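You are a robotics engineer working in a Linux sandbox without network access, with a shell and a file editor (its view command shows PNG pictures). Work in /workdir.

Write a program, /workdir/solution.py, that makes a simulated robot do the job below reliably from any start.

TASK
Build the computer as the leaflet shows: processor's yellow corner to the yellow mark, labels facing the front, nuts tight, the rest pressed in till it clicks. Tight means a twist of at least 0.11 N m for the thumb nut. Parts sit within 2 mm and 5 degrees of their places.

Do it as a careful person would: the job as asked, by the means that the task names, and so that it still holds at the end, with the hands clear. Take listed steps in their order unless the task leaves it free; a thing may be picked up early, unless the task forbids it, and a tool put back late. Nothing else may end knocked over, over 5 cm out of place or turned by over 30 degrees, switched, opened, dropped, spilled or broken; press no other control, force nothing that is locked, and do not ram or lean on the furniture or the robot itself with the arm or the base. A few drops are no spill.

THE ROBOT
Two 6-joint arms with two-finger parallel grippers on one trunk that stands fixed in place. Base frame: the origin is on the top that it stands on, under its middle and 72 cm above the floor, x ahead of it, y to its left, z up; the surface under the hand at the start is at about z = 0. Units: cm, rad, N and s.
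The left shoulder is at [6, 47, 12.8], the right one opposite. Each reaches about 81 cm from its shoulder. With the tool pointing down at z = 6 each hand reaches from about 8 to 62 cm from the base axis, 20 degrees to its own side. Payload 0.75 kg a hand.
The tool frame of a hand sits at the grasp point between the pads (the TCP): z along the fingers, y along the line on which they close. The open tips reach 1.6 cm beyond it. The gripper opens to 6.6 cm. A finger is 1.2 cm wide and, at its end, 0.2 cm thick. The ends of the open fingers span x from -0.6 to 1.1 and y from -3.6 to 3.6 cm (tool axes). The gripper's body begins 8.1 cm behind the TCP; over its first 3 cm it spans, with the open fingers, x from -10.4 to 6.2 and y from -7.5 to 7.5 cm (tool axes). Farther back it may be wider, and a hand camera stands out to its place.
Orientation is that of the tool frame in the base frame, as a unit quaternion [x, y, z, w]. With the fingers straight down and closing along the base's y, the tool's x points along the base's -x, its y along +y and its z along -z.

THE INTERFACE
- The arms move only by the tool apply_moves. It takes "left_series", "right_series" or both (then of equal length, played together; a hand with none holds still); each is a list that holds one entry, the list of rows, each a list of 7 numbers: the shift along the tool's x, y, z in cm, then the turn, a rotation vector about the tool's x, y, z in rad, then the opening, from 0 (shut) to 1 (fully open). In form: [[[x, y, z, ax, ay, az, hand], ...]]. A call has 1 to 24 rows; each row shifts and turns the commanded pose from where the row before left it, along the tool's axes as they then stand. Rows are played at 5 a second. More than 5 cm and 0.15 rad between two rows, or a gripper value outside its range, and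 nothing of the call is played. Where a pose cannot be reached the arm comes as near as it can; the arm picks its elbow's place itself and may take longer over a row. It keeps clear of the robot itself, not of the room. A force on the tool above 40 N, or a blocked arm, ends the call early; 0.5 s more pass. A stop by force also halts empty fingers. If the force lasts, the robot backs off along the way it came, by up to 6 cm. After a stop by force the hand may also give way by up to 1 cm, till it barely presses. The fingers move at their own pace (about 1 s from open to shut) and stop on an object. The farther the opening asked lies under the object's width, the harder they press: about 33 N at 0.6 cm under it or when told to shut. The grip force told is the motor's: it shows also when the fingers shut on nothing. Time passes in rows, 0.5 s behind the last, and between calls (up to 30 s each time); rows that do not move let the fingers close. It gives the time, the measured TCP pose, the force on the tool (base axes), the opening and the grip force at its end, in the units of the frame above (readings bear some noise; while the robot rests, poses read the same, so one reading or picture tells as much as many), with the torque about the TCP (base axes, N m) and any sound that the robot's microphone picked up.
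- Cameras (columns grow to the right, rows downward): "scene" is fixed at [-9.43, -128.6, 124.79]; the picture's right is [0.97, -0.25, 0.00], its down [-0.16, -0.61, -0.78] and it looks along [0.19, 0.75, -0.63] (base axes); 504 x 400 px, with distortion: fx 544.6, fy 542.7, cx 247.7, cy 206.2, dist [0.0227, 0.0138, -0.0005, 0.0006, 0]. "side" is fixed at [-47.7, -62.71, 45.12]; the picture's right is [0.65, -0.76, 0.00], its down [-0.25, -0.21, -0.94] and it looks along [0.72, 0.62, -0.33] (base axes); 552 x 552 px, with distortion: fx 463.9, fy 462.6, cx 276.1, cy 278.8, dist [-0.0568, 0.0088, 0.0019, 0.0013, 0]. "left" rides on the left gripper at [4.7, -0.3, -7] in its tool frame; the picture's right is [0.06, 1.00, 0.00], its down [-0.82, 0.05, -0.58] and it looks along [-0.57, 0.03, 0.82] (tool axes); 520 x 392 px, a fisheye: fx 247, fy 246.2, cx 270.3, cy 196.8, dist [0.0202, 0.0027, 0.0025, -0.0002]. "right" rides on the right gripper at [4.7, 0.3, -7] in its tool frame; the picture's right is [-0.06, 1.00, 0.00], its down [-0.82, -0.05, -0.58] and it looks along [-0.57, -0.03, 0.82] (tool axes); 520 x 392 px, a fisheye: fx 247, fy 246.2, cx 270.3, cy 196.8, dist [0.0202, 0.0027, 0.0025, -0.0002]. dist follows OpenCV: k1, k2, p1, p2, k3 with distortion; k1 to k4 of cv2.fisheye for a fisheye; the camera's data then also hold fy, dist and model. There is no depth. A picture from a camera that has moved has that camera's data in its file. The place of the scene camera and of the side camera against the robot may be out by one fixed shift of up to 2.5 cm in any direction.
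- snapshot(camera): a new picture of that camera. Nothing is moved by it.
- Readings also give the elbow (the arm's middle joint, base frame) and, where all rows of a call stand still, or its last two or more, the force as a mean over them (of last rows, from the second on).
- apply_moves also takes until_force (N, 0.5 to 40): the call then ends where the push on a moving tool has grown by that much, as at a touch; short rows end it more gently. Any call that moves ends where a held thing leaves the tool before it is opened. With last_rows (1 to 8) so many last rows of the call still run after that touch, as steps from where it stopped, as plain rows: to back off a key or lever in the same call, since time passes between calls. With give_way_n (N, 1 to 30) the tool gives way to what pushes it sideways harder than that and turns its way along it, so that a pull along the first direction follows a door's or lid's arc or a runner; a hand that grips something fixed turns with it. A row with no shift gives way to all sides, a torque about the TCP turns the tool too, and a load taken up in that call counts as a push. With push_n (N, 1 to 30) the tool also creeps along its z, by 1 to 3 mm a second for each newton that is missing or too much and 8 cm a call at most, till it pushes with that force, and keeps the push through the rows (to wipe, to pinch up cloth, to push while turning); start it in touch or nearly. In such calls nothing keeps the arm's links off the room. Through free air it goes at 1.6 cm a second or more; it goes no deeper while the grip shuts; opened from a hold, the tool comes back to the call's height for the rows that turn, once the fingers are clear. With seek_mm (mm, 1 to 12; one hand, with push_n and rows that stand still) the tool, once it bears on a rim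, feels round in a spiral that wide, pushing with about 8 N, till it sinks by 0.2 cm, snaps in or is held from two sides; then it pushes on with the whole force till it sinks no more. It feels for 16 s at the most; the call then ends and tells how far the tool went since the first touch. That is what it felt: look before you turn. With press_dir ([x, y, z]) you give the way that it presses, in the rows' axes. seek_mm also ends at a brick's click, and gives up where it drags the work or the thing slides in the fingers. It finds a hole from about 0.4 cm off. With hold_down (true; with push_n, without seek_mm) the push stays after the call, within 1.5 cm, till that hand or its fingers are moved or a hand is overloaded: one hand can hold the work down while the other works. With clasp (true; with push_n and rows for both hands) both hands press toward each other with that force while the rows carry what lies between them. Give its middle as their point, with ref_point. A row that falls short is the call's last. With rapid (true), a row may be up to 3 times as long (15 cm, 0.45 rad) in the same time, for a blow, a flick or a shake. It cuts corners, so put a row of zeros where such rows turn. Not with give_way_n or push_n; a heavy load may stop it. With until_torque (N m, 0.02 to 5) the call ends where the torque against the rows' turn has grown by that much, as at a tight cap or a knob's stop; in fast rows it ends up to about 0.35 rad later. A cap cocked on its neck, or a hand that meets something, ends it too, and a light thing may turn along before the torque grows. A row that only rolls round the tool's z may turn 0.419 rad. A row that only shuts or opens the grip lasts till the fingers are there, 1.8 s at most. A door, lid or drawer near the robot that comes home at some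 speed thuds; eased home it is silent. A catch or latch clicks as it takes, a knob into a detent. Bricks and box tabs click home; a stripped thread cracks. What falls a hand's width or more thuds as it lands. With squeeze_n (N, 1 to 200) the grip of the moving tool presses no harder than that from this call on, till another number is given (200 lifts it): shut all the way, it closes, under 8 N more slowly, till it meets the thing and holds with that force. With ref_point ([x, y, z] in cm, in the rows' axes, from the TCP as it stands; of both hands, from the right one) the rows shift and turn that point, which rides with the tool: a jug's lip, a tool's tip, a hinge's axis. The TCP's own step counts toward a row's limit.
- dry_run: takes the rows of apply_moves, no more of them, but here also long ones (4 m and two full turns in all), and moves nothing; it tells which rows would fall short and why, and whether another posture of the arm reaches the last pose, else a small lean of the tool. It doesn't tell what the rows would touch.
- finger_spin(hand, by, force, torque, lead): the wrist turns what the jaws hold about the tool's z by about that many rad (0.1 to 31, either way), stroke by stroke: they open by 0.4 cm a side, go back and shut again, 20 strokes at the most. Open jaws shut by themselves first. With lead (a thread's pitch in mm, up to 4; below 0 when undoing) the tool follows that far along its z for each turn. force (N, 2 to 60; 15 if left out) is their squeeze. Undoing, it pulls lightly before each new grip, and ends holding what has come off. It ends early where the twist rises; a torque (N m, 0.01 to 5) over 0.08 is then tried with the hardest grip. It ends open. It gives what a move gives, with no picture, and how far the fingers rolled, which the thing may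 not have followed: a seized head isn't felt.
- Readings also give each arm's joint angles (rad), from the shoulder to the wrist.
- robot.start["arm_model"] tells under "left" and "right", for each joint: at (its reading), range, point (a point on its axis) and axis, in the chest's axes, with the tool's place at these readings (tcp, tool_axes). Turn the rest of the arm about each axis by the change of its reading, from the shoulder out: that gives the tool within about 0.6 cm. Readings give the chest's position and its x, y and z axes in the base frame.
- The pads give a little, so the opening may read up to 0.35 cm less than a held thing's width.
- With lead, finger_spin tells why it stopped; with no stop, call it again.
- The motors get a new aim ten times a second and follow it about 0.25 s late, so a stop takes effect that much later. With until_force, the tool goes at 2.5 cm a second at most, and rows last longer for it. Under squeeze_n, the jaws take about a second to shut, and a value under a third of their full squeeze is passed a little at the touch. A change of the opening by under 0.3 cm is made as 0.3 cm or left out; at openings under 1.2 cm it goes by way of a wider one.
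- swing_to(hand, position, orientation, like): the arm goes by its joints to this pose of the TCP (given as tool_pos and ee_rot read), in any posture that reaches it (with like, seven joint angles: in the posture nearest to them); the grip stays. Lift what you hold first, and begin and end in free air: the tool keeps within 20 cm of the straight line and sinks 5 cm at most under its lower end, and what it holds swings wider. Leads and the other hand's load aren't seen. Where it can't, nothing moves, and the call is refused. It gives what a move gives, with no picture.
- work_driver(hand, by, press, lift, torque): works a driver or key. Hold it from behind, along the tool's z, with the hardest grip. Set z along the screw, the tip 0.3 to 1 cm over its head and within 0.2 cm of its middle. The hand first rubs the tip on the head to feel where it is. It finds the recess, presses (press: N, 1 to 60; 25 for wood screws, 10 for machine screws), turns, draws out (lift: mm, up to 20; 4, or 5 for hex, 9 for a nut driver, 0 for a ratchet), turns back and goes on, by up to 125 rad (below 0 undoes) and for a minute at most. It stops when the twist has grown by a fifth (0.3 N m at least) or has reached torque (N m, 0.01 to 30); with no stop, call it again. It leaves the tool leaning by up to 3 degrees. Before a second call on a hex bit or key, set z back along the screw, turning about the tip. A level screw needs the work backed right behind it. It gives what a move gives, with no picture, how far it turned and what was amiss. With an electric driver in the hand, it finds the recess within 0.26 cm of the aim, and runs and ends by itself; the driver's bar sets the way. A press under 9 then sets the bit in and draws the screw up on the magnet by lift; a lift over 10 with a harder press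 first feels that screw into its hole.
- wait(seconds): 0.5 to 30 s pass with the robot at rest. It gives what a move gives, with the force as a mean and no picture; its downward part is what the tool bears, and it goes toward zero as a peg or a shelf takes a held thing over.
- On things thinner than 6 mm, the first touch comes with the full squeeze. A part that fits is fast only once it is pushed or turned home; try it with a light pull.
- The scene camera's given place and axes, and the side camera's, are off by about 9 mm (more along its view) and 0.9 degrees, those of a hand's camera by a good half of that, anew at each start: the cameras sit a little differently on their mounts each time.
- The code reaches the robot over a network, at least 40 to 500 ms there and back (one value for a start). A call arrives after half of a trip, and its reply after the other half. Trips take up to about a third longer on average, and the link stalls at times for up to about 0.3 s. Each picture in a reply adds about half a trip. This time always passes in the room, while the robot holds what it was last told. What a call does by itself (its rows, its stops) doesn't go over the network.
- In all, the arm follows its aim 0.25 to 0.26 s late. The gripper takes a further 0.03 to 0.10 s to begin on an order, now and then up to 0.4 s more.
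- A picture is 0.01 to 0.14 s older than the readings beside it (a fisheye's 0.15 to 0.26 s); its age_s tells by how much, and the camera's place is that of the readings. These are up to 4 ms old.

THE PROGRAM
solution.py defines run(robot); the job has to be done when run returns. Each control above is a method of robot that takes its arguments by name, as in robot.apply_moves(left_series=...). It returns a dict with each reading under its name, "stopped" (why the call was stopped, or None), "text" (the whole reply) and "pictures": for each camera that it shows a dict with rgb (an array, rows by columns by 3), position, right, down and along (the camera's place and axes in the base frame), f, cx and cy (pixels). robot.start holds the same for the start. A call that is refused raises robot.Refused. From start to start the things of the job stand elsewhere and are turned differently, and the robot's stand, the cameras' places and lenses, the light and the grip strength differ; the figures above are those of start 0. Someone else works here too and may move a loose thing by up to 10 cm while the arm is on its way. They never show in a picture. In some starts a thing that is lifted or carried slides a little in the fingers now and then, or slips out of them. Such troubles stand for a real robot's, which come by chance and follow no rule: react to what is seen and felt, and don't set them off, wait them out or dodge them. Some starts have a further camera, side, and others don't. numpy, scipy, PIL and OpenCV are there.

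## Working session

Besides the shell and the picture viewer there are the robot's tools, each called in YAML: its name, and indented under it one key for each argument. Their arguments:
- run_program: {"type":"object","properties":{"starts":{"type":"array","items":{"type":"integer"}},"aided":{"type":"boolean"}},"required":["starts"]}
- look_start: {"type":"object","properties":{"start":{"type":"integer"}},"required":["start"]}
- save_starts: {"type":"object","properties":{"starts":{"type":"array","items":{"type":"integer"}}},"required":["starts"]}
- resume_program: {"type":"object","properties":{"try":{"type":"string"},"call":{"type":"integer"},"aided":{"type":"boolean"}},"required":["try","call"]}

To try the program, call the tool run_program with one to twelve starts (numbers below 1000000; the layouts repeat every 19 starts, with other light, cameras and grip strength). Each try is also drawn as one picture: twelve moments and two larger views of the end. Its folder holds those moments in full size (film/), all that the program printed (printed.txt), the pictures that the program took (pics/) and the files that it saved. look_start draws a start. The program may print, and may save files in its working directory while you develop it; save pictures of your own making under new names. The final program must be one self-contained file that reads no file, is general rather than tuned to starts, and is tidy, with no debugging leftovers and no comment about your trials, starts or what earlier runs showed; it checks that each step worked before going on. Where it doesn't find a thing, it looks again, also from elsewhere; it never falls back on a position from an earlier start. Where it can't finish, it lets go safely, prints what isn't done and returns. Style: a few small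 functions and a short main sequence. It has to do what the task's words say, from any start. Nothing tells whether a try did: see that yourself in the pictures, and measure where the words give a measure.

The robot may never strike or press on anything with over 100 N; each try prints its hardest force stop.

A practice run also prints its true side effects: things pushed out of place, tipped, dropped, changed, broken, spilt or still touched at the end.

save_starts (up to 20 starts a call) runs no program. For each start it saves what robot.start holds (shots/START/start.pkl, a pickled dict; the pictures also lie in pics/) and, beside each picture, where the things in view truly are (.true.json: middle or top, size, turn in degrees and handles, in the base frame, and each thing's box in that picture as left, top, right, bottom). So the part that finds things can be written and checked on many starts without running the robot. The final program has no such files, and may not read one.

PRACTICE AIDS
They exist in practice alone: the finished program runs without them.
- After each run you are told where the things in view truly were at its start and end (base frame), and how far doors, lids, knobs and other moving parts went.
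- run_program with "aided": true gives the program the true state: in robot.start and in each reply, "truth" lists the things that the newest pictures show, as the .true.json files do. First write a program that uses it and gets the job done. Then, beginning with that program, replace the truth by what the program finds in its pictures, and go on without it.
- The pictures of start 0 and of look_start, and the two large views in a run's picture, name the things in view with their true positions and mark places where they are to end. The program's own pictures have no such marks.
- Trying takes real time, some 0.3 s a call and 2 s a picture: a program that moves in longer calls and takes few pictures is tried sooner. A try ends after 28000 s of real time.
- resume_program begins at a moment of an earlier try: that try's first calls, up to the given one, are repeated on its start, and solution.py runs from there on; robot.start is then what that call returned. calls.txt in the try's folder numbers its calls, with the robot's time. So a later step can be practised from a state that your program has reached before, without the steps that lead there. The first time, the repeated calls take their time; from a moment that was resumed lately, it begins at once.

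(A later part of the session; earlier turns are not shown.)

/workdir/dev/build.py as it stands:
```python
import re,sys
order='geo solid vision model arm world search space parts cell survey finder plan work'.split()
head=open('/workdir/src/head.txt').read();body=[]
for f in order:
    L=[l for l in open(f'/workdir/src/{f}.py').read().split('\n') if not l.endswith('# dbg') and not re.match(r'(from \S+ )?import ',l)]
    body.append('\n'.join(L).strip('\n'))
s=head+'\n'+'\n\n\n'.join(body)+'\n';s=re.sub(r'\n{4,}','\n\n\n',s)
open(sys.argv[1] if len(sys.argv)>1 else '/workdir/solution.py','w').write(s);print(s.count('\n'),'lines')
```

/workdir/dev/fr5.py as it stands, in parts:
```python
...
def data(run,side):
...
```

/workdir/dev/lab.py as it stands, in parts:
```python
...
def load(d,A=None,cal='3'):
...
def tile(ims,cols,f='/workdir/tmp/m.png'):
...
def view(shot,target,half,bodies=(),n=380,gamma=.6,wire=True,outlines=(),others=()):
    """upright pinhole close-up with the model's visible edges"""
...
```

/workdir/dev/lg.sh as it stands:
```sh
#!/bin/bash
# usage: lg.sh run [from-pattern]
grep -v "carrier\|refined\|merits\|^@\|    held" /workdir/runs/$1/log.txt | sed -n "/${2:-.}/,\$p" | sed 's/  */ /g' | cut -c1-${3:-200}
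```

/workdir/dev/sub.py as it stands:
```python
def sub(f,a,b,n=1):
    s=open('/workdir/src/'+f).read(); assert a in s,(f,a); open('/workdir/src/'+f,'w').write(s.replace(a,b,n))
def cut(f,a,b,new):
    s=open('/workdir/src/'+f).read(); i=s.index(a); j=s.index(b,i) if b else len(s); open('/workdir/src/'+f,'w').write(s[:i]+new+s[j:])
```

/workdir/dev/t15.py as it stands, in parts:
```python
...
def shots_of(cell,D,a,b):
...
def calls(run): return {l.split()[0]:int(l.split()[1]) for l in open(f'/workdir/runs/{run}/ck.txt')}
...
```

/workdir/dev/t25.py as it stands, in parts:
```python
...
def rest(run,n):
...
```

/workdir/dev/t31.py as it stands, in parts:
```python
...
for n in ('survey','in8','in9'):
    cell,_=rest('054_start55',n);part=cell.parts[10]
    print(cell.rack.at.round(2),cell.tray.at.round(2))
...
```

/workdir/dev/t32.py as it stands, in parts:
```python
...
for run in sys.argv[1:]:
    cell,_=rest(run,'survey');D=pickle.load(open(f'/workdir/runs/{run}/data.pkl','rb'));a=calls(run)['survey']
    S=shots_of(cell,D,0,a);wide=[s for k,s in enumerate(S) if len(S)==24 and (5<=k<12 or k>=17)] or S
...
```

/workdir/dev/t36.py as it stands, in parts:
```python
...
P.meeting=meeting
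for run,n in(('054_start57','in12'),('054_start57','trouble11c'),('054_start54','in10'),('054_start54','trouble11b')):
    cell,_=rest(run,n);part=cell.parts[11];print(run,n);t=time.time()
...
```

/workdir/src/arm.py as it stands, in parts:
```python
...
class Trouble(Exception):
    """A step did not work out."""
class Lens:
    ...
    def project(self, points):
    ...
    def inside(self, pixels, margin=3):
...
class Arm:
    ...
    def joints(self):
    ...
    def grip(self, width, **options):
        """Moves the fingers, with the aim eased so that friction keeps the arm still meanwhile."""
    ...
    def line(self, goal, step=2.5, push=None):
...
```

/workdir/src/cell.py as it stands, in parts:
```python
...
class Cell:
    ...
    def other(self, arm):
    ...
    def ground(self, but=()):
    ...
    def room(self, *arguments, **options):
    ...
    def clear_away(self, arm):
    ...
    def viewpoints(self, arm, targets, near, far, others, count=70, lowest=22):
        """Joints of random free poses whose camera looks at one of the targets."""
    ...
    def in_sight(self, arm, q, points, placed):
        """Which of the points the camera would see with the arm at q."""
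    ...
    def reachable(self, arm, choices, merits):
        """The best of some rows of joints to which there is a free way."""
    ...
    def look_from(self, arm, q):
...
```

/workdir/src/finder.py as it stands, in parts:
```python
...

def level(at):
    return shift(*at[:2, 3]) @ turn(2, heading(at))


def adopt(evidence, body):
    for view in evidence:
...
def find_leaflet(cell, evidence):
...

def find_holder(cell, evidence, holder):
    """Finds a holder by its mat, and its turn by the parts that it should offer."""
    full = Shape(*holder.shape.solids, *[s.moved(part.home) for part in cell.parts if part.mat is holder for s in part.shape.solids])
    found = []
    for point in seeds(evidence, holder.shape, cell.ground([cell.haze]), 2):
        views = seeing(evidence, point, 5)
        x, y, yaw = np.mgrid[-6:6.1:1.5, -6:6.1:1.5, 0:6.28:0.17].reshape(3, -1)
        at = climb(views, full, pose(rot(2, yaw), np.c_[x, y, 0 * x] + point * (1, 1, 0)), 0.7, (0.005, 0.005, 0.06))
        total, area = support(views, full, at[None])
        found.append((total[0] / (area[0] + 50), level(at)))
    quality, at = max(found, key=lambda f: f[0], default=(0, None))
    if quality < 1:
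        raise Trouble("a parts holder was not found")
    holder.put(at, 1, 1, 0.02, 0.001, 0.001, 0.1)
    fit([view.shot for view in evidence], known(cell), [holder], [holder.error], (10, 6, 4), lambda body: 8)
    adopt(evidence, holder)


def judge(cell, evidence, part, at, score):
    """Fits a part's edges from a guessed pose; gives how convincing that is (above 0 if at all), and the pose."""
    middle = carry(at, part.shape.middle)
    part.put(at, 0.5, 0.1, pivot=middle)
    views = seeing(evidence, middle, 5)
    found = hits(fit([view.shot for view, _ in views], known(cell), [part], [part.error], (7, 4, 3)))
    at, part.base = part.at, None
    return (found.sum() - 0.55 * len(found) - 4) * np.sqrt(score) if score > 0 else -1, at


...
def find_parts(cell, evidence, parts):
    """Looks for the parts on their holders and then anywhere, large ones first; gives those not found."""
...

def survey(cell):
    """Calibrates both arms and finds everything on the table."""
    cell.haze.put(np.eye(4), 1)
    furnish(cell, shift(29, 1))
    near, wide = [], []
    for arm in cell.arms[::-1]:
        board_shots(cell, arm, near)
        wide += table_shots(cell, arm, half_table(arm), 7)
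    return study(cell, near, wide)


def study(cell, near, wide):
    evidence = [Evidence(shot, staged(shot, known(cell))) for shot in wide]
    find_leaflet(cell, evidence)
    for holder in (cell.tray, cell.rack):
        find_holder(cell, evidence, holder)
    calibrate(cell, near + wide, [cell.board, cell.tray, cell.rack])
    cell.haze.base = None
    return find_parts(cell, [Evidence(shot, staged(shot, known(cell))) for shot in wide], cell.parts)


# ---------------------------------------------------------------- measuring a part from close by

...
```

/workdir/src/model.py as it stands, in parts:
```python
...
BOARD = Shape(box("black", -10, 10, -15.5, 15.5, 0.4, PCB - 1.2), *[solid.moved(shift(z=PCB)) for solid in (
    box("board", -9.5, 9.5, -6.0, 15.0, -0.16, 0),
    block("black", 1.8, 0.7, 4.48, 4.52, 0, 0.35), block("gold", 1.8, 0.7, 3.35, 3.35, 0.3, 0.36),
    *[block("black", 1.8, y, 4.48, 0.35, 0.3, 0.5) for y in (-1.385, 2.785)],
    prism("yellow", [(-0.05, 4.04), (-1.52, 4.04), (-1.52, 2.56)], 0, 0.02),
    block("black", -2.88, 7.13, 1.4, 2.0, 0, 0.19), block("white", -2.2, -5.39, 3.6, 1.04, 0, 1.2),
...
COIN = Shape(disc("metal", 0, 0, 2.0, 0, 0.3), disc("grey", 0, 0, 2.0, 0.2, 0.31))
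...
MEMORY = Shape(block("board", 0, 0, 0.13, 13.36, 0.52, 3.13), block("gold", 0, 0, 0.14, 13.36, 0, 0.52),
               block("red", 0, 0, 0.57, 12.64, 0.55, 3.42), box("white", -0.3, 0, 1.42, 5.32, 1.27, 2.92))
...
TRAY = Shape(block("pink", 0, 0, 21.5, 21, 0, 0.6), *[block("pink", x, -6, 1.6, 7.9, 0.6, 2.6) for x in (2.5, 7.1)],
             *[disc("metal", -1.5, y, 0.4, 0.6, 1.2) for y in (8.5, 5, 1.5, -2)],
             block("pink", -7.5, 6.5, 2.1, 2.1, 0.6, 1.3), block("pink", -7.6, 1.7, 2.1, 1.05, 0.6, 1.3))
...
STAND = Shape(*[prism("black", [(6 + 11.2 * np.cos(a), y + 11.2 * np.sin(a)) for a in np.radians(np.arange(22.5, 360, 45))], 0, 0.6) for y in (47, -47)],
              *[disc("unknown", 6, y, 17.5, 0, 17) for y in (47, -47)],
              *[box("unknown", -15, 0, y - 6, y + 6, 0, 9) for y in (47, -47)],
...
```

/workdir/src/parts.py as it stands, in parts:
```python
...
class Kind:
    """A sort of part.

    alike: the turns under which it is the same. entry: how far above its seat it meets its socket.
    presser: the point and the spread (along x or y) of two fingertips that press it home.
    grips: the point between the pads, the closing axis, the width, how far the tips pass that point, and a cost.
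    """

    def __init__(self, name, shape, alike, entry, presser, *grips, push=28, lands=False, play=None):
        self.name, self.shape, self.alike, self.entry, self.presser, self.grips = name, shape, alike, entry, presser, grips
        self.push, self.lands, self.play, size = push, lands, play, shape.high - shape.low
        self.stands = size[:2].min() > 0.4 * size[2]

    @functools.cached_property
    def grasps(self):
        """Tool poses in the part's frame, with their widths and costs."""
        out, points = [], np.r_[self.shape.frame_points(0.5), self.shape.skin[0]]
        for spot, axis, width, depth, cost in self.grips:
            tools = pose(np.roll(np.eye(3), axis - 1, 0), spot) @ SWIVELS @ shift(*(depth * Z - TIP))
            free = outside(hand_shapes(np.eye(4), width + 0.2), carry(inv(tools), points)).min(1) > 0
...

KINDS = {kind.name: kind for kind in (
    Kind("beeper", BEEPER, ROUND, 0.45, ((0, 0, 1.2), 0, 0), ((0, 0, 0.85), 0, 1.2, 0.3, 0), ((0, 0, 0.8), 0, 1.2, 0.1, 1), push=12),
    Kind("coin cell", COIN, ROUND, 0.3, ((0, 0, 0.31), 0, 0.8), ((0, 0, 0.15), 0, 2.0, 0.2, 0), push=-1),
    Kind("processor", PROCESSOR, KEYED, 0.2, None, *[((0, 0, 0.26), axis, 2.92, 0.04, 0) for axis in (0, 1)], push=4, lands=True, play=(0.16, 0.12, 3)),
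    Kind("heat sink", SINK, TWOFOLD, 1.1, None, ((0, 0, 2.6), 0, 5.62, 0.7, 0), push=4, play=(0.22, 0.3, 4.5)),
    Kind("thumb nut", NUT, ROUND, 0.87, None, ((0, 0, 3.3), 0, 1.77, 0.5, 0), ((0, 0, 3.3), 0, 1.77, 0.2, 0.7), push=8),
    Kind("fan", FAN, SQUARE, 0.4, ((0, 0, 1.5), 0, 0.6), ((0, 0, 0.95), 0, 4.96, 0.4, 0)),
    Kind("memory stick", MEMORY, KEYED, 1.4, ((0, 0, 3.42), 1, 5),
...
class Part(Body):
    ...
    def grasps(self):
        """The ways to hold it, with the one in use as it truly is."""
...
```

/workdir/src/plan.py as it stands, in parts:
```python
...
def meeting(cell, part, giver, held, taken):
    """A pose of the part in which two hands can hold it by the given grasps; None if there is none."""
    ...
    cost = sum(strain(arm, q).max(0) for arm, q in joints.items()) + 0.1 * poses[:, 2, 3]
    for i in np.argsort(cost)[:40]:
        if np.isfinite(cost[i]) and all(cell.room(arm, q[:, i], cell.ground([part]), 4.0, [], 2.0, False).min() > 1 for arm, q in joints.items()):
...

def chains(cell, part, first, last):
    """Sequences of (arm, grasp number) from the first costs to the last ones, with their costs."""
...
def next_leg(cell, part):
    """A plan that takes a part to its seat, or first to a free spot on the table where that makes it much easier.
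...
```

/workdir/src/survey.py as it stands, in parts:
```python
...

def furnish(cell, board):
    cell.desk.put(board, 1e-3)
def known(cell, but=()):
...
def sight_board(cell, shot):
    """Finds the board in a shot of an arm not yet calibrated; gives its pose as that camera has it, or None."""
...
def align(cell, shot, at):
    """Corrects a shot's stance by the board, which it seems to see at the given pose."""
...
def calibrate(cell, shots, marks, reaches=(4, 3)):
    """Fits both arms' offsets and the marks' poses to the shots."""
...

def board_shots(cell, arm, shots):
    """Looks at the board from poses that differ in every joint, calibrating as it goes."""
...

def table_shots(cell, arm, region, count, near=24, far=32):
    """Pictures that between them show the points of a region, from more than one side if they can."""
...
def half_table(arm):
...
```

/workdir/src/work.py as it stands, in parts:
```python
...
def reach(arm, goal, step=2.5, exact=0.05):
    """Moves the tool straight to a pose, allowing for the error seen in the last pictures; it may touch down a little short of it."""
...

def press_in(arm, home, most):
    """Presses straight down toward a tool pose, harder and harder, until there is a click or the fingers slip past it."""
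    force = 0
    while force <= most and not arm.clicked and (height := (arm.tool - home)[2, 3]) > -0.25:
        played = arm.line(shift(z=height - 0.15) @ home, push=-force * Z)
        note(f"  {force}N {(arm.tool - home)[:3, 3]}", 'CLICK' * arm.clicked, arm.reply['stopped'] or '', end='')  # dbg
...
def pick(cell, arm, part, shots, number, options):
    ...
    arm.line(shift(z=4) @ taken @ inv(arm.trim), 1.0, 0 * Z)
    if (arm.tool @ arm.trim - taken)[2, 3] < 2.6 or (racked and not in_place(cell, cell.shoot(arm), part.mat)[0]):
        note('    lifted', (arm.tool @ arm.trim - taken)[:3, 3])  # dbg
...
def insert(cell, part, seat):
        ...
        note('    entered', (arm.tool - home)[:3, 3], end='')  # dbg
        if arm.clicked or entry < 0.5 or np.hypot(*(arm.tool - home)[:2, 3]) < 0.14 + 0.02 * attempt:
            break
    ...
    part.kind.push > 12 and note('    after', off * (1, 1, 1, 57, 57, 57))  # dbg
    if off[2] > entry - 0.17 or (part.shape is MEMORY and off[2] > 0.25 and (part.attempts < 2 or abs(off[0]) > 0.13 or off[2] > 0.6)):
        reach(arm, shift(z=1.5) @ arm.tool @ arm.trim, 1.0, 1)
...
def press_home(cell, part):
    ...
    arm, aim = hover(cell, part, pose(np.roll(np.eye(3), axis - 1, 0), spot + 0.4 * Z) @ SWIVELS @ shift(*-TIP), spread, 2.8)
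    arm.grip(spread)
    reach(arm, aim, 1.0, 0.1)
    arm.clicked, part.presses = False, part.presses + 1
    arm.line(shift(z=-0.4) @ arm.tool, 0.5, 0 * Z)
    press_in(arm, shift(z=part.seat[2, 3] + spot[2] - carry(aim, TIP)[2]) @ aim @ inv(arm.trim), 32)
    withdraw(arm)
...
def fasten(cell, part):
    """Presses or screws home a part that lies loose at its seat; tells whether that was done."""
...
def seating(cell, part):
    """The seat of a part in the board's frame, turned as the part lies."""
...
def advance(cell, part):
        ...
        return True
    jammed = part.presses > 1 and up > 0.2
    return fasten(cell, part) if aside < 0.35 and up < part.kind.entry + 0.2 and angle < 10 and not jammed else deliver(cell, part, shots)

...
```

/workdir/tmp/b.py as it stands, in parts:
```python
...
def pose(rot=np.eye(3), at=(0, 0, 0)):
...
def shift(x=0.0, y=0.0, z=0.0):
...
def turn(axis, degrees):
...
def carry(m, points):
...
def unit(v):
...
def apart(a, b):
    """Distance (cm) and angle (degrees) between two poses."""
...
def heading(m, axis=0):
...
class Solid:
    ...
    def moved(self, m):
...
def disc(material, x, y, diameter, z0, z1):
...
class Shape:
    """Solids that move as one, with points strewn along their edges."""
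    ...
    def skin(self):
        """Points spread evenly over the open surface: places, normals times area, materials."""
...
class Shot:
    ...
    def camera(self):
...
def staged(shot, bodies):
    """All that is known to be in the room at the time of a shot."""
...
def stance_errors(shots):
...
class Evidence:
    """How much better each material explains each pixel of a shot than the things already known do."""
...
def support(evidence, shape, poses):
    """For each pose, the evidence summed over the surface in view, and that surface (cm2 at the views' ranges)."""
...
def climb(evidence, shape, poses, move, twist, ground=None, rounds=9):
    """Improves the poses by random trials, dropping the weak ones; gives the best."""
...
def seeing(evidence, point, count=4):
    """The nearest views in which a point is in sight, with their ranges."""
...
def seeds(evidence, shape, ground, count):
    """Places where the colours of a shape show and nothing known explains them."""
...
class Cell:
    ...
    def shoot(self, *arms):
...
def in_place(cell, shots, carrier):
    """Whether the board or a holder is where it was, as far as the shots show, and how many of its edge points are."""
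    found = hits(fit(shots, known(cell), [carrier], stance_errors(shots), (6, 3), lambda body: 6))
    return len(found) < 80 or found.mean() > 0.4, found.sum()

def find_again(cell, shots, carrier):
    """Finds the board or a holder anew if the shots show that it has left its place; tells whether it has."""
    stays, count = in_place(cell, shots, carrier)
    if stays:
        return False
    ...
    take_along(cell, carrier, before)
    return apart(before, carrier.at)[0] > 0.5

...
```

```bash
cd /workdir/dev; cat > e.py <<'EOF'
from sub import *
cut('plan.py','    for i in np.argsort(cost)[:40]:','def chains(','''    tried = np.argsort(cost)[:np.isfinite(cost).sum()]
    for arm, ends in joints.items():
        for q in ends:
            tried = tried[cell.room(arm, q[tried], cell.ground([part]), 4.0, [], 2.0, False) > 1] if len(tried) else tried
    return poses[tried[0]] if len(tried) else None


''')
sub('model.py','''*[disc("unknown", 6, y, 17.5, 0, 17) for y in (47, -47)],''','''*[disc("unknown", 6, y, wide, 0, top) for y in (47, -47) for wide, top in ((17.5, 17), (22, 8))],''')
# holders
cut('finder.py','def find_holder(','def judge(','''def guess_holder(cell, evidence, holder, point):
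    """How well a holder, with the parts that it should offer, fits about a point, and its pose there."""
    full = Shape(*holder.shape.solids, *[s.moved(part.home) for part in cell.parts if part.mat is holder for s in part.shape.solids])
    views = seeing(evidence, point, 5)
    x, y, yaw = np.mgrid[-6:6.1:1.5, -6:6.1:1.5, 0:6.28:0.17].reshape(3, -1)
    at = climb(views, full, pose(rot(2, yaw), np.c_[x, y, 0 * x] + point * (1, 1, 0)), 0.7, (0.005, 0.005, 0.06))
    total, area = support(views, full, at[None])
    return total[0] / (area[0] + 50), level(at)


def find_holders(cell, evidence):
    """Finds the two holders by their mats, and which is which by what stands on them; tells whether both are there."""
    holders, points = (cell.tray, cell.rack), seeds(evidence, TRAY, cell.ground([cell.haze]), 3)
    pairs = itertools.product(*[[guess_holder(cell, evidence, holder, point) for point in points] for holder in holders])
    pairs = [(a, b) for a, b in pairs if min(a[0], b[0]) > 1 and apart(a[1], b[1])[0] > 20]
    for holder, (_, at) in zip(holders, max(pairs, key=lambda pair: pair[0][0] + pair[1][0], default=())):
        holder.put(at, 1, 1, 0.02, 0.001, 0.001, 0.1)
        fit([view.shot for view in evidence], known(cell), [holder], [holder.error], (10, 6, 4), lambda body: 8)
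    return bool(pairs)


''')
cut('finder.py','def survey(','# ---------------------------------------------------------------- measuring','''def survey(cell):
    """Calibrates both arms and finds everything on the table."""
    cell.haze.put(np.eye(4), 1)
    furnish(cell, shift(29, 1))
    near, wide = [], []
    for attempt in range(3):
        for arm in cell.arms[::-1]:
            cell.clear_away(cell.other(arm))
            near += [] if attempt else board_shots(cell, arm, near)
            wide += table_shots(cell, arm, half_table(arm), 7)
        cell.leaflet.base = None
        evidence = [Evidence(shot, staged(shot, known(cell))) for shot in wide]
        find_leaflet(cell, evidence)
        if find_holders(cell, evidence):
            calibrate(cell, near + wide, [cell.board, cell.tray, cell.rack])
            cell.haze.base = None
            return find_parts(cell, [Evidence(shot, staged(shot, known(cell))) for shot in wide], cell.parts)
    raise Trouble("the parts holders were not found")


''')
cut('survey.py','def board_shots(','def table_shots(','''def board_shots(cell, arm, earlier):
    """Pictures of the board from poses that differ in every joint; the arm is calibrated as they come."""
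    used, shots = [], []
    for attempt in range(14):
        centre = cell.board.at if used or cell.board.base is not None else shift(31, 2) @ shift(*RANDOM.normal(size=2) * 2 * attempt)
        choices = cell.viewpoints(arm, carry(centre, [(0, 3, 2)]), *((17, 28) if used else (30, 34)), None, lowest=35 if used else 55)
        points = carry(centre, BOARD.skin[0][BOARD.skin[1][:, 2] > 0])
        share = np.array([cell.in_sight(arm, q, points, [])[0].mean() for q in choices])
        fresh = np.abs((choices[:, None] - (used or [arm.joints])) * (3, 2, 2, 1.5, 1.5, 0.8)).sum(-1).min(1)
        shot = cell.look_from(arm, cell.reachable(arm, choices, np.minimum(share, 0.7) * 12 + (fresh if used else -0.2 * fresh)))
        at = cell.board.at if len(used) > 1 else sight_board(cell, shot)
        if at is not None and cell.board.base is None:
            cell.board.put(level(at), 5, 5, 0.03, 0.001, 0.001, 0.2)
            furnish(cell, cell.board.at)
        if at is not None and align(cell, shot, at):
            used.append(arm.joints)
            shots.append(shot)
            calibrate(cell, earlier + shots, [cell.board], (4,))
            furnish(cell, cell.board.at)
        elif not earlier + shots:
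            cell.board.base = None
        if len(shots) == 5:
            return shots
    raise Trouble("the board was not found")


''')
sub('finder.py','''def level(at):
    return shift(*at[:2, 3]) @ turn(2, heading(at))


''','')
sub('survey.py','def furnish(','''def level(at):
    return shift(*at[:2, 3]) @ turn(2, heading(at))


def furnish(''')
# pressing
sub('work.py','''def press_in(arm, home, most):
    """Presses straight down toward a tool pose, harder and harder, until there is a click or the fingers slip past it."""''','''def press_in(arm, home, most, aside=(0, 0)):
    """Presses down toward a tool pose, harder and harder, until there is a click or the fingers slip past it.

    It begins by so much aside, and so draws what it touches to the middle.
    """''')
sub('work.py','played = arm.line(shift(z=height - 0.15) @ home, push=-force * Z)','played = arm.line(shift(*np.multiply(aside, force < 8), height - 0.15) @ home, push=-force * Z)')
sub('work.py','''    arm.grip(spread)
    reach(arm, aim, 1.0, 0.1)
''','''    aside = (carry(part.at, spot) - carry(cell.board.at @ seating(cell, part), spot))[:2]
    arm.grip(spread)
    reach(arm, shift(*aside) @ aim, 1.0, 0.1)
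''')
sub('work.py','@ aim @ inv(arm.trim), 32)','@ aim @ inv(arm.trim), 32, aside)')
sub('work.py','''        if arm.clicked or entry < 0.5 or np.hypot(*(arm.tool - home)[:2, 3]) < 0.14 + 0.02 * attempt:''','''        if arm.clicked or np.hypot(*(arm.tool - home)[:2, 3]) < part.kind.funnel + 0.02 * attempt:''')
sub('work.py','''(part.shape is MEMORY and off[2] > 0.25 and (part.attempts < 2 or abs(off[0]) > 0.13 or off[2] > 0.6))''','''(part.shape is MEMORY and off[2] > 0.25 and (abs(off[0]) > 0.13 or off[2] > 0.38 + 0.03 * part.attempts))''')
sub('work.py','''    jammed = part.presses > 1 and up > 0.2
    return fasten(cell, part) if aside < 0.35 and''','''    jammed = part.presses > 1 and up > 0.2 and part.shape is not COIN
    return fasten(cell, part) if aside < (0.7 if part.shape is COIN else 0.35) and''')
sub('parts.py','push=28, lands=False, play=None):','push=32, funnel=0.14, lands=False, play=None):')
sub('parts.py','self.push, self.lands, self.play, size = push, lands, play, shape.high - shape.low','self.push, self.funnel, self.lands, self.play, size = push, funnel, lands, play, shape.high - shape.low')
sub('parts.py','''grips: the point between the pads, the closing axis, the width, how far the tips pass that point, and a cost.
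''','''grips: the point between the pads, the closing axis, the width, how far the tips pass that point, and a cost.
    push: how hard (N) it is pushed while held. funnel: how far aside it may meet its socket.
    lands: the tips must come down on its rim. play: how far aside, up and turned it may lie if it does not click.
''')
sub('parts.py','0.1, 1), push=12),','0.1, 1), push=12, funnel=0.25),')
sub('parts.py','0.2, 0), push=-1),','0.2, 0), push=-1, funnel=0.08),')
sub('parts.py','((0, 0, 0.95), 0, 4.96, 0.4, 0)),','((0, 0, 0.95), 0, 4.96, 0.4, 0), funnel=0.2),')
sub('parts.py','''for axis in (0, 1)], push=4, lands=True,''','''for axis in (0, 1)],
         push=4, funnel=0.2, lands=True,''')
EOF
python e.py; cat > t37.py <<'EOF'
from t25 import *
for run,n in(('054_start57','in12'),('054_start57','trouble11c'),('054_start54','in10'),('054_start54','trouble11b')):
    cell,_=rest(run,n);part=cell.parts[11];t=time.time()
    try: p,f=next_leg(cell,part);print(run,n,[(a.side[0],int(i)) for a,i in p.chain],p.cost,time.time()-t)
    except Trouble as e: print(e,time.time()-t)
    (g,i),(_,j)=p.chain[:2];print([(m:=meeting(cell,part,g,part.grasps[0][i],part.grasps[0][j])) is not None and m[:3,3].round() for _ in range(4)])
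cell,_=rest('054_start55','trouble5b');part=cell.parts[5];a,b=cell.tray.at,cell.rack.at
for yaw in (0,90,180,270): print(yaw,carry(inv(b@turn(2,yaw)),np.array([p.at[:3,3] for p in cell.parts[13:]]))[:,:2].ravel())
cell.tray.put(b@turn(2,180),1);cell.rack.put(a,1)
p,f=next_leg(cell,part);print(p.chain,p.cost,f,p.steepness)
EOF
python t37.py
```

```text
054_start57 in12 [('l', 263), ('r', 226), ('l', 38)] 15.588207585687194 2.791100025177002
[array([34., -5., 18.]), array([34.,  2., 17.]), array([21., -0., 16.]), array([29., -4., 15.])]
054_start57 trouble11c [('r', 226), ('l', 38)] 9.52875058644258 0.49739980697631836
[array([31., -9., 18.]), array([30., -4., 15.]), array([28., -3., 15.]), array([31.,  4., 15.])]
054_start54 in10 [('l', 285), ('r', 482), ('l', 19)] 15.05789440855862 2.286571502685547
[array([31., -2., 17.]), array([35.,  4., 16.]), array([18., -2., 14.]), array([18.,  7., 22.])]
054_start54 trouble11b [('l', 260), ('r', 482), ('l', 19)] 14.798917044657854 1.0604872703552246
[array([19.,  9., 21.]), array([32.,  1., 17.]), array([29.,  1., 13.]), array([20., -4., 13.])]
0 [-2.58  6.   -7.33  6.16]
90 [6.   2.58 6.16 7.33]
180 [ 2.58 -6.    7.33 -6.16]
270 [-6.   -2.58 -6.16 -7.33]
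[(<arm.Arm object at 0x7fde5af90b50>, np.int64(142))] 9.493836587666978 False 0.3420201433256686
```

```bash
cd /workdir/dev; cat > e.py <<'EOF'
from sub import *
sub('finder.py','''    """Whether the board or a holder is where it was, as far as the shots show, and how many of its edge points are."""''','''    """The share and the number of the edge points of the board or a holder that the shots show where they were."""''')
sub('finder.py','return len(found) < 80 or found.mean() > 0.4, found.sum()','return 1 if len(found) < 80 else found.mean(), found.sum()')
sub('finder.py','''    stays, count = in_place(cell, shots, carrier)
    if stays:''','''    share, count = in_place(cell, shots, carrier)
    if share > 0.4:''')
sub('finder.py','return apart(before, carrier.at)[0] > 0.5','return share < 0.3 or apart(before, carrier.at)[0] > 0.5')
sub('work.py','(racked and not in_place(cell, cell.shoot(arm), part.mat)[0])','(racked and in_place(cell, cell.shoot(arm), part.mat)[0] < 0.4)')
EOF
python e.py; grep -h "carrier rack\|carrier tray" ../runs/05*/log.txt | awk '{print $4}' | sort -n | tr '\n' ' '; python build.py ../tmp/b.py && python chk.py ../tmp/b.py
```

```text
-0.07 -0.07 -0.07 -0.06 -0.06 -0.05 -0.05 -0.04 -0.04 -0.03 -0.03 -0.03 -0.03 -0.03 -0.02 -0.02 -0.02 -0.01 -0.01 -0.01 -0.01 -0.01 -0.01 -0. -0. 0. 0. 0. 0. 0.0 0.0 0.0 0.0 0.01 0.01 0.01 0.01 0.01 0.01 0.02 0.02 0.02 0.02 0.02 0.02 0.02 0.02 0.02 0.02 0.02 0.02 0.02 0.03 0.03 0.03 0.03 0.04 0.04 0.04 0.04 0.05 0.05 0.05 0.05 0.05 0.05 0.05 0.05 0.05 0.05 0.05 0.06 0.06 0.06 0.06 0.06 0.25 0.6 0.69 0.71 0.73 0.81 0.84 0.84 0.86 0.86 0.87 0.88 0.91 0.91 0.91 0.92 0.92 0.92 0.93 0.93 0.93 0.94 0.94 0.96 2110 lines
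unused ['run'] ['__builtins__', '__doc__', 'run']
twice []
```

run_program:
  starts: [63,65,70,74]

```text
start 63: the program ran to its end; ended at 766 s after 370 calls; force stops 0; side effects: none; picture: runs/055_start63/film.png
truly, at the start (base frame, cm): processor middle [22.3, -24.5, 1.5], turned -10.0 degrees; heat sink middle [20.5, -47.3, 1.7], turned -179.0 degrees; thumb nut middle [28.3, -22.5, 2.6], turned -90.0 degrees; thumb nut middle [28.3, -26.0, 2.6], turned -90.0 degrees; thumb nut middle [28.3, -29.5, 2.6], turned -90.0 degrees; thumb nut middle [26.3, -39.7, 1.5], turned -125.0 degrees; cooling fan middle [51.1, -35.3, 0.8], turned 138.0 degrees; memory stick middle [28.0, 27.3, 2.3], turned 16.0 degrees; memory stick middle [29.2, 23.0, 2.3], turned 16.0 degrees; graphics card middle [25.3, 37.1, 4.1], turned -74.0 degrees; network card middle [45.4, 24.2, 0.4], turned -76.0 degrees; disk drive middle [32.3, -37.0, 5.6], turned -90.0 degrees; disk drive middle [36.9, -37.0, 5.6], turned -90.0 degrees; coin cell middle [22.2, -29.3, 1.5], turned -90.0 degrees; beeper middle [41.8, -37.1, 0.6], turned 91.0 degrees; parts holder middle [29.8, -31.0, 1.3], turned -90.0 degrees
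truly, at the end (base frame, cm): processor middle [20.5, -25.2, 1.3], turned 90.0 degrees; heat sink middle [20.5, -47.3, 1.7], turned -179.0 degrees; thumb nut middle [28.3, -22.5, 2.6], turned -90.0 degrees; thumb nut middle [28.3, -26.0, 2.6], turned -90.0 degrees; thumb nut middle [28.3, -29.5, 2.6], turned -90.0 degrees; thumb nut middle [26.3, -39.7, 1.5], turned -125.0 degrees; cooling fan middle [51.1, -35.3, 0.8], turned 138.0 degrees; memory stick middle [28.0, 27.3, 2.3], turned 16.0 degrees; memory stick middle [29.2, 23.0, 2.3], turned 16.0 degrees; graphics card middle [25.3, 37.1, 4.1], turned -74.0 degrees; network card middle [45.4, 24.2, 0.4], turned -76.0 degrees; disk drive middle [32.3, -37.0, 5.6], turned -90.0 degrees; disk drive middle [36.9, -37.0, 5.6], turned -90.0 degrees; coin cell middle [22.2, 11.7, 2.4], turned 135.0 degrees; beeper middle [20.8, 8.7, 2.6], turned 53.0 degrees; parts holder middle [29.8, -31.0, 1.3], turned -90.0 degrees
unseen []
beeper: trying again, as the beeper is not where it was
processor: trying again, as the right arm was stopped: stopped in row 4 (right hand): the held thing left the tool; the commanded pose is now the measured one
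processor: trying again, as no way to hold the processor
processor: trying again, as no way to hold the processor
processor: trying again, as no way to hold the processor
processor: trying again, as no way to hold the processor
FAILED 2 trouble2e
CAPPED at end
real 416

start 65: the program ran to its end; ended at 2780 s after 1631 calls; force stops 0; side effects: none; picture: runs/055_start65/film.png
truly, at the start (base frame, cm): processor middle [25.8, -21.4, 1.5], turned -6.0 degrees; heat sink middle [60.6, -23.6, 1.7], turned 21.0 degrees; thumb nut middle [31.6, -19.0, 2.6], turned -86.0 degrees; thumb nut middle [31.9, -22.5, 2.6], turned -86.0 degrees; thumb nut middle [32.1, -26.0, 2.6], turned -86.0 degrees; thumb nut middle [33.7, -39.0, 1.0], turned -109.0 degrees; cooling fan middle [12.0, -20.3, 0.8], turned -61.0 degrees; memory stick middle [33.5, 31.1, 2.3], turned 0.0 degrees; memory stick middle [33.5, 26.6, 2.3], turned 0.0 degrees; graphics card middle [33.6, 41.2, 4.1], turned -90.0 degrees; network card middle [25.6, 48.4, 0.4], turned -4.0 degrees; disk drive middle [36.6, -33.2, 5.6], turned -86.0 degrees; disk drive middle [41.2, -32.9, 5.6], turned -86.0 degrees; coin cell middle [26.0, -26.2, 1.5], turned -86.0 degrees; beeper middle [29.7, -34.7, 1.2], turned -166.0 degrees; mainboard frame middle [33.8, 4.0, 2.5], turned -90.0 degrees
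truly, at the end (base frame, cm): processor middle [35.5, 4.9, 2.5], turned -90.0 degrees; heat sink middle [35.4, 4.9, 4.4], turned 90.0 degrees; thumb nut middle [38.5, 9.6, 5.3], turned -85.0 degrees; thumb nut middle [32.5, 0.2, 5.3], turned 122.0 degrees; thumb nut middle [32.5, 9.6, 5.3], turned 13.0 degrees; thumb nut middle [38.5, 0.2, 5.3], turned -19.0 degrees; cooling fan middle [35.4, 4.9, 6.5], turned 90.0 degrees; memory stick middle [25.9, 5.3, 3.9], turned -90.0 degrees; memory stick middle [28.0, 5.3, 3.9], turned -90.0 degrees; graphics card middle [35.7, 14.6, 5.9], turned -90.0 degrees; network card middle [39.5, 18.9, 5.4], turned -90.0 degrees; disk drive middle [29.7, -6.8, 6.6], turned -90.0 degrees; disk drive middle [37.7, -6.8, 6.6], turned -90.0 degrees; coin cell middle [27.1, 16.9, 2.4], turned -99.0 degrees; beeper middle [25.7, 13.9, 2.6], turned 165.0 degrees; card holder middle [33.5, 34.0, 1.3], turned -90.0 degrees
unseen []
real 1416

start 70: the program ran to its end; ended at 2489 s after 1464 calls; force stops 0; side effects: none; picture: runs/055_start70/film.png
truly, at the start (base frame, cm): processor middle [20.3, -19.3, 1.5], turned -10.0 degrees; heat sink middle [34.0, -21.8, 2.3], turned -87.0 degrees; thumb nut middle [26.3, -17.3, 2.6], turned -90.0 degrees; thumb nut middle [26.3, -20.8, 2.6], turned -90.0 degrees; thumb nut middle [26.3, -24.3, 2.6], turned -90.0 degrees; thumb nut middle [26.3, -27.8, 2.6], turned -90.0 degrees; cooling fan middle [35.0, -45.5, 0.8], turned 108.0 degrees; memory stick middle [29.0, 30.2, 2.3], turned -6.0 degrees; memory stick middle [28.5, 25.7, 2.3], turned -6.0 degrees; graphics card middle [30.1, 40.2, 4.1], turned -96.0 degrees; network card middle [27.5, 45.8, 0.5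], turned 147.0 degrees; disk drive middle [30.3, -31.8, 5.6], turned -90.0 degrees; disk drive middle [34.9, -31.8, 5.6], turned -90.0 degrees; coin cell middle [20.2, -24.1, 1.5], turned -90.0 degrees; beeper middle [25.7, -40.8, 0.6], turned -36.0 degrees; mainboard frame middle [33.8, 4.0, 2.5], turned -90.0 degrees
truly, at the end (base frame, cm): processor middle [35.5, 4.5, 2.5], turned -90.0 degrees; heat sink middle [35.5, 4.6, 4.4], turned 90.0 degrees; thumb nut middle [38.5, 9.2, 5.3], turned -121.0 degrees; thumb nut middle [32.4, -0.2, 5.3], turned 120.0 degrees; thumb nut middle [32.5, 9.2, 5.3], turned 19.0 degrees; thumb nut middle [38.4, -0.2, 5.3], turned -89.0 degrees; cooling fan middle [35.5, 4.6, 6.5], turned 0.0 degrees; memory stick middle [25.8, 5.0, 3.9], turned -90.0 degrees; memory stick middle [28.0, 5.0, 3.9], turned -90.0 degrees; graphics card middle [35.6, 14.7, 5.9], turned -91.0 degrees; network card middle [39.5, 18.1, 5.5], turned -90.0 degrees; disk drive middle [29.6, -7.2, 6.6], turned -90.0 degrees; disk drive middle [37.6, -7.2, 6.6], turned -90.0 degrees; coin cell middle [27.1, 16.6, 2.4], turned 14.0 degrees; beeper middle [25.7, 13.6, 2.6], turned 143.0 degrees; card holder middle [29.2, 33.0, 1.3], turned -96.0 degrees
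unseen []
network card: trying again, as no way to hold the network card
real 1251

start 74: the program ran to its end; ended at 5665 s after 2601 calls; force stops 0; side effects: pc graphics is still touched; picture: runs/055_start74/film.png
truly, at the start (base frame, cm): processor middle [29.8, -18.5, 1.5], turned -13.0 degrees; heat sink middle [43.3, -21.8, 2.3], turned -90.0 degrees; thumb nut middle [34.8, -15.2, 1.5], turned 28.0 degrees; thumb nut middle [35.7, -20.3, 2.6], turned -93.0 degrees; thumb nut middle [35.5, -23.8, 2.6], turned -93.0 degrees; thumb nut middle [34.4, -30.0, 1.5], turned 102.0 degrees; cooling fan middle [38.3, -44.2, 0.8], turned 85.0 degrees; memory stick middle [31.0, 34.6, 2.3], turned 34.0 degrees; memory stick middle [33.5, 31.0, 2.3], turned 34.0 degrees; graphics card middle [25.3, 43.0, 4.1], turned -56.0 degrees; network card middle [34.5, 41.4, 2.3], turned 125.0 degrees; disk drive middle [39.0, -31.6, 5.6], turned -93.0 degrees; disk drive middle [43.6, -31.8, 5.6], turned -93.0 degrees; coin cell middle [29.4, -23.3, 1.5], turned -93.0 degrees; beeper middle [19.1, -23.3, 0.6], turned -117.0 degrees; mainboard frame middle [33.8, 4.0, 2.5], turned -90.0 degrees
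truly, at the end (base frame, cm): processor middle [35.5, 4.5, 2.5], turned -90.0 degrees; heat sink middle [35.6, 4.5, 4.4], turned 90.0 degrees; thumb nut middle [38.5, 9.1, 5.3], turned 122.0 degrees; thumb nut middle [32.5, -0.2, 5.3], turned -173.0 degrees; thumb nut middle [32.5, 9.2, 5.3], turned 16.0 degrees; thumb nut middle [38.5, -0.3, 5.3], turned -149.0 degrees; cooling fan middle [35.6, 4.5, 6.5], turned 0.0 degrees; memory stick middle [15.8, -3.3, 3.6], turned 83.0 degrees; memory stick middle [28.1, 4.9, 3.9], turned -90.0 degrees; graphics card middle [5.7, -1.9, 4.4], turned -7.0 degrees; network card middle [9.0, 5.8, 1.5], turned 178.0 degrees; disk drive middle [39.5, -31.2, 5.6], turned -93.0 degrees; disk drive middle [44.1, -31.5, 5.6], turned -93.0 degrees; coin cell middle [27.2, 16.5, 2.4], turned 157.0 degrees; beeper middle [25.8, 13.5, 2.6], turned 122.0 degrees; parts holder middle [37.3, -25.1, 1.3], turned -93.0 degrees
unseen []
processor: trying again, as the right hand was held up
memory stick: trying again, as the memory stick has slid in the fingers
memory stick: trying again, as the memory stick was not found
memory stick: trying again, as the memory stick was not found
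memory stick: trying again, as the memory stick was not found
memory stick: trying again, as the memory stick was not found
memory stick: trying again, as the memory stick was not found
FAILED 10 trouble10e
network card: trying again, as the network card was not found
graphics card: trying again, as the graphics card was not found
network card: trying again, as the network card was not found
graphics card: trying again, as the graphics card was not found
Traceback (most recent call last):
  File "/workdir/src/cell.py", line 148, in look_from
    return self.shoot(arm)[0]
           ~~~~~~~~~~^^^^^
  File "/workdir/src/cell.py", line 114, in shoot
    reply = self.robot.wait(seconds=0.5)
  File "/workdir/dev/hook.py", line 8, in f
    if len(s.log)>2600: raise RuntimeError('too many calls')
                        ^^^^^^^^^^^^^^^^^^^^^^^^^^^^^^^^^^^^
RuntimeError: too many calls
real 3930
```

```bash
cd /workdir; grep -n "" runs/055_start74/log.txt | sed -n '/@in9/,$p' | cut -c1-220 | head -24; echo; dev/lg.sh 055_start65 "^network" 400 | head -8;  echo; dev/lg.sh 055_start70 "^graphics" 400 | head -9; echo;  dev/lg.sh 055_start63 . 250
```

```text
179:@in9 1163
180:    merits [-405, -698]
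181:    carrier board 458 0.73
182:    carrier tray 1 0.0
183:    carrier rack 203 0.0
184:    moved [10.51 13.07 -0.01  0.   -0.    0.42] 0.04
185:    carrier board 2037 0.74
186:    carrier tray 592 0.92
187:    carrier rack 397 0.0
188:    moved [-11.85  13.24  -0.01   0.    -0.     0.42] 0.02
189:    carrier board 1665 0.71
190:    carrier tray 437 0.9
191:    carrier rack 467 0.0
192:    moved [-14.12  10.47  -0.01   0.    -0.     0.58] 0.01
193:!! the memory stick was not found ['', '']
194:@trouble10 1278
195:    ## off left [-1.19  0.34  0.28] [  2.76 -18.17  13.31   7.52   0.89  21.65]
196:    carrier board 1542 0.74
197:    carrier tray 555 0.9
198:    carrier rack 382 0.0
199:    moved [15.66 11.22 -0.01  0.   -0.    0.16] 0.01
200:    carrier board 1348 0.75
201:    carrier tray 507 0.86
202:    carrier rack 387 0.0

network card lrl 16.3 tilt 0 
 lined 1 [-0.01 0.04 -0.05] [0. 0.2 0.1]
 entered [-0.03 -0.1 0.64] 0N [-0.05 -0.08 0.64] 4N [-0.07 -0.06 0.62] 8N [-0.07 -0.07 0.61] 12N [-0.05 -0.09 0.61] 16N [-0.15 -0.01 0.04] CLICK 
graphics card l 0.0 tilt 0 
 lined 5 [-0.01 0.01 -0.08] [ 0.1 -0.2 0.4]
 entered [-0.02 0.02 0.41] 0N [-0.04 0.07 0.27] 0N [-0.02 0.04 0.19] 4N [-0.05 0.01 0.14] 8N [-0.01 0.04 0.11] 12N [-0.04 0.03 -0.02] CLICK 
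drive r 0.1 tilt 0 
 lined 1 [ 0.02 -0.02 -0.19] [-0. 0.1 0.2]

graphics card l 0.1 tilt 0 
 lined 3 [ 0.01 -0.06 0.12] [-0.3 0. -0. ]
 entered [-0.07 -0.07 0.65] 0N [-0.02 0.01 0.55] 0N [ 0.03 -0.03 0.5 ] 4N [-0.06 -0. 0.2 ] 4N [-0.04 -0.03 0.16] 8N [-0. -0.04 0.04] CLICK 
network card lrl 15.9 tilt 10 
 lined 2 [ 0.02 0.01 -0. ] [ 0. 0. -0.]
 entered [ 0.02 -0.02 0.44] 0N [-0.02 -0. 0.23] 0N [ 0. -0.04 0.13] 0N [ 0.03 -0.07 0.12] 4N [ 0.05 -0.07 0.1 ] 8N [ 0. -0.07 0.02] CLICK 
drive r 0.0 tilt 0 
 lined 1 [ 0. 0.01 -0.11] [0.1 0.1 0.2]
 entered [-0.02 -0.03 2.04] 0N [-0.02 -0.03 2. ] 4N [-0.03 -0.09 1.58] 4N [-0.01 -0.1 1.3 ] 4N [-0.06 -0.08 1.2 ] 4N [-0.06 -0.06 0.96] 4N [-0.06 -0.07 0.4 ] 4N [-0.04 -0.07 0.21] 4N [ 0. -0.06 0.17] 8N [ 0. -0.06 0.16] 12N [-0.02 -0.06 0.15] 16N [ 0. -0.03 0.12] 20N [ 0.01 -0. 0.12] 24N [ 0.02 -0.04 0.02] CLICK 

 dot [0.69 0.24] [ 1. -0.01 0.01]
beeper r 4.1 tilt 42 relay
 dot [1.02 0.3 ] [ 0. -0. 1.]
beeper l 1.3 tilt 0 
!! the beeper is not where it was ['', '']
coin cell r 12.9 tilt 10 
 lined 1 [-0.02 -0.04 0.23] [ 0.3 -0. -0.3]
 entered [0.03 0.02 0.52]
 0N [0.05 0.07 0.33] 4N [0.07 0.04 0.17] 4N [0.08 0.03 0.17] 8N [0.08 0.03 0.16] 12N [0.09 0.1 0.08] CLICK 
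 dot [1.13 0.3 ] [-0. -0. 1.]
beeper l 0.4 tilt 0 
 lined 2 [-0.02 0.01 0. ] [-0.2 -0.1 -0.2]
 entered [-0.02 -0.07 0.27] 0N [0.08 0.04 0.17] 0N [0.06 0.05 0.11] 4N [0.06 0.06 0.03] 8N [0.06 0.05 0.02] 12N [0.06 0.06 0.01] 
 0N [-0.02 -0.16 0.11] 4N [-0.01 -0.15 0.1 ] 8N [-0.01 -0.13 0.09] 12N [-0.01 -0.15 0.02] CLICK 
processor r 0.1 tilt 0 
 ## ['stopped in row 4 (right hand): the held thing left the tool; the commanded pose is now the measured one'] [ 23.87 -23.07 12.24] [ 0.95 -0.13 2.09 -0.02 1.18 1.14]
 ## off right [ -7.02 -22.4 6.31] [0. 0. 0. 0. 0. 0.]
!! the right arm was stopped: stopped in row 4 (right hand): the held thing left the tool; the commanded pose is now the measured one ['', 'stopped in row 4 (right hand): the held thing left the tool; the comma']
!! no way to hold the processor ['', '']
!! no way to hold the processor ['', '']
!! no way to hold the processor ['', '']
!! no way to hold the processor ['', '']
```

```bash
cd /workdir/dev; cat > t38.py <<'EOF'
from t25 import *
ims=[]
for run,k,since in (('055_start65',11,'let11'),('055_start70',12,'let12')):
    cell,_=rest(run,'in13');D=pickle.load(open(f'/workdir/runs/{run}/data.pkl','rb'));C=calls(run);print(run,{n:c for n,c in C.items() if c>=C[since]-30})
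    S=[];part=cell.parts[k];part.put(cell.board.at@part.seat,.3,.05);cell.board.shape=BOARD;t=carry(part.at,part.shape.middle)
    for s in D['shots']:
        if s['call']>C[since]:
            x=shots_of(cell,dict(shots=[s]),0,9999)[0];cam=x.camera()[0];d=t-cam[:3,3]
            if np.linalg.norm(d)<36 and x.lens.inside(x.lens.project(carry(inv(cam),t)),30) and abs(unit(d)[1])<.6: S.append((s['call'],x))
    print([c for c,_ in S])
    for c,x in [S[i] for i in np.linspace(0,len(S)-1,4).astype(int)]:
        fit([x],[cell.board],[cell.board],stance_errors([x]),(8,5,3));im=view(x,t,6,[part],n=390);cv2.putText(im,str(c),(2,30),0,.5,(255,255,0),1);ims.append(im)
tile(ims,4)
EOF
python t38.py
```

```text
055_start65 {'over11': 1427, 'let11': 1436, 'in11': 1436, 'over12': 1502, 'let12': 1511, 'in12': 1511, 'over13': 1551, 'let13': 1566, 'in13': 1566, 'over14': 1611, 'let14': 1627, 'in14': 1627}
[1467, 1477, 1482, 1486, 1495, 1501]
055_start70 {'over12': 1230, 'let12': 1239, 'in12': 1239, 'over11': 1324, 'let11': 1333, 'in11': 1333, 'over13': 1373, 'let13': 1390, 'in13': 1390, 'over14': 1444, 'let14': 1460, 'in14': 1460}
[1293, 1313, 1318, 1323, 1420, 1430, 1438, 1443]
```

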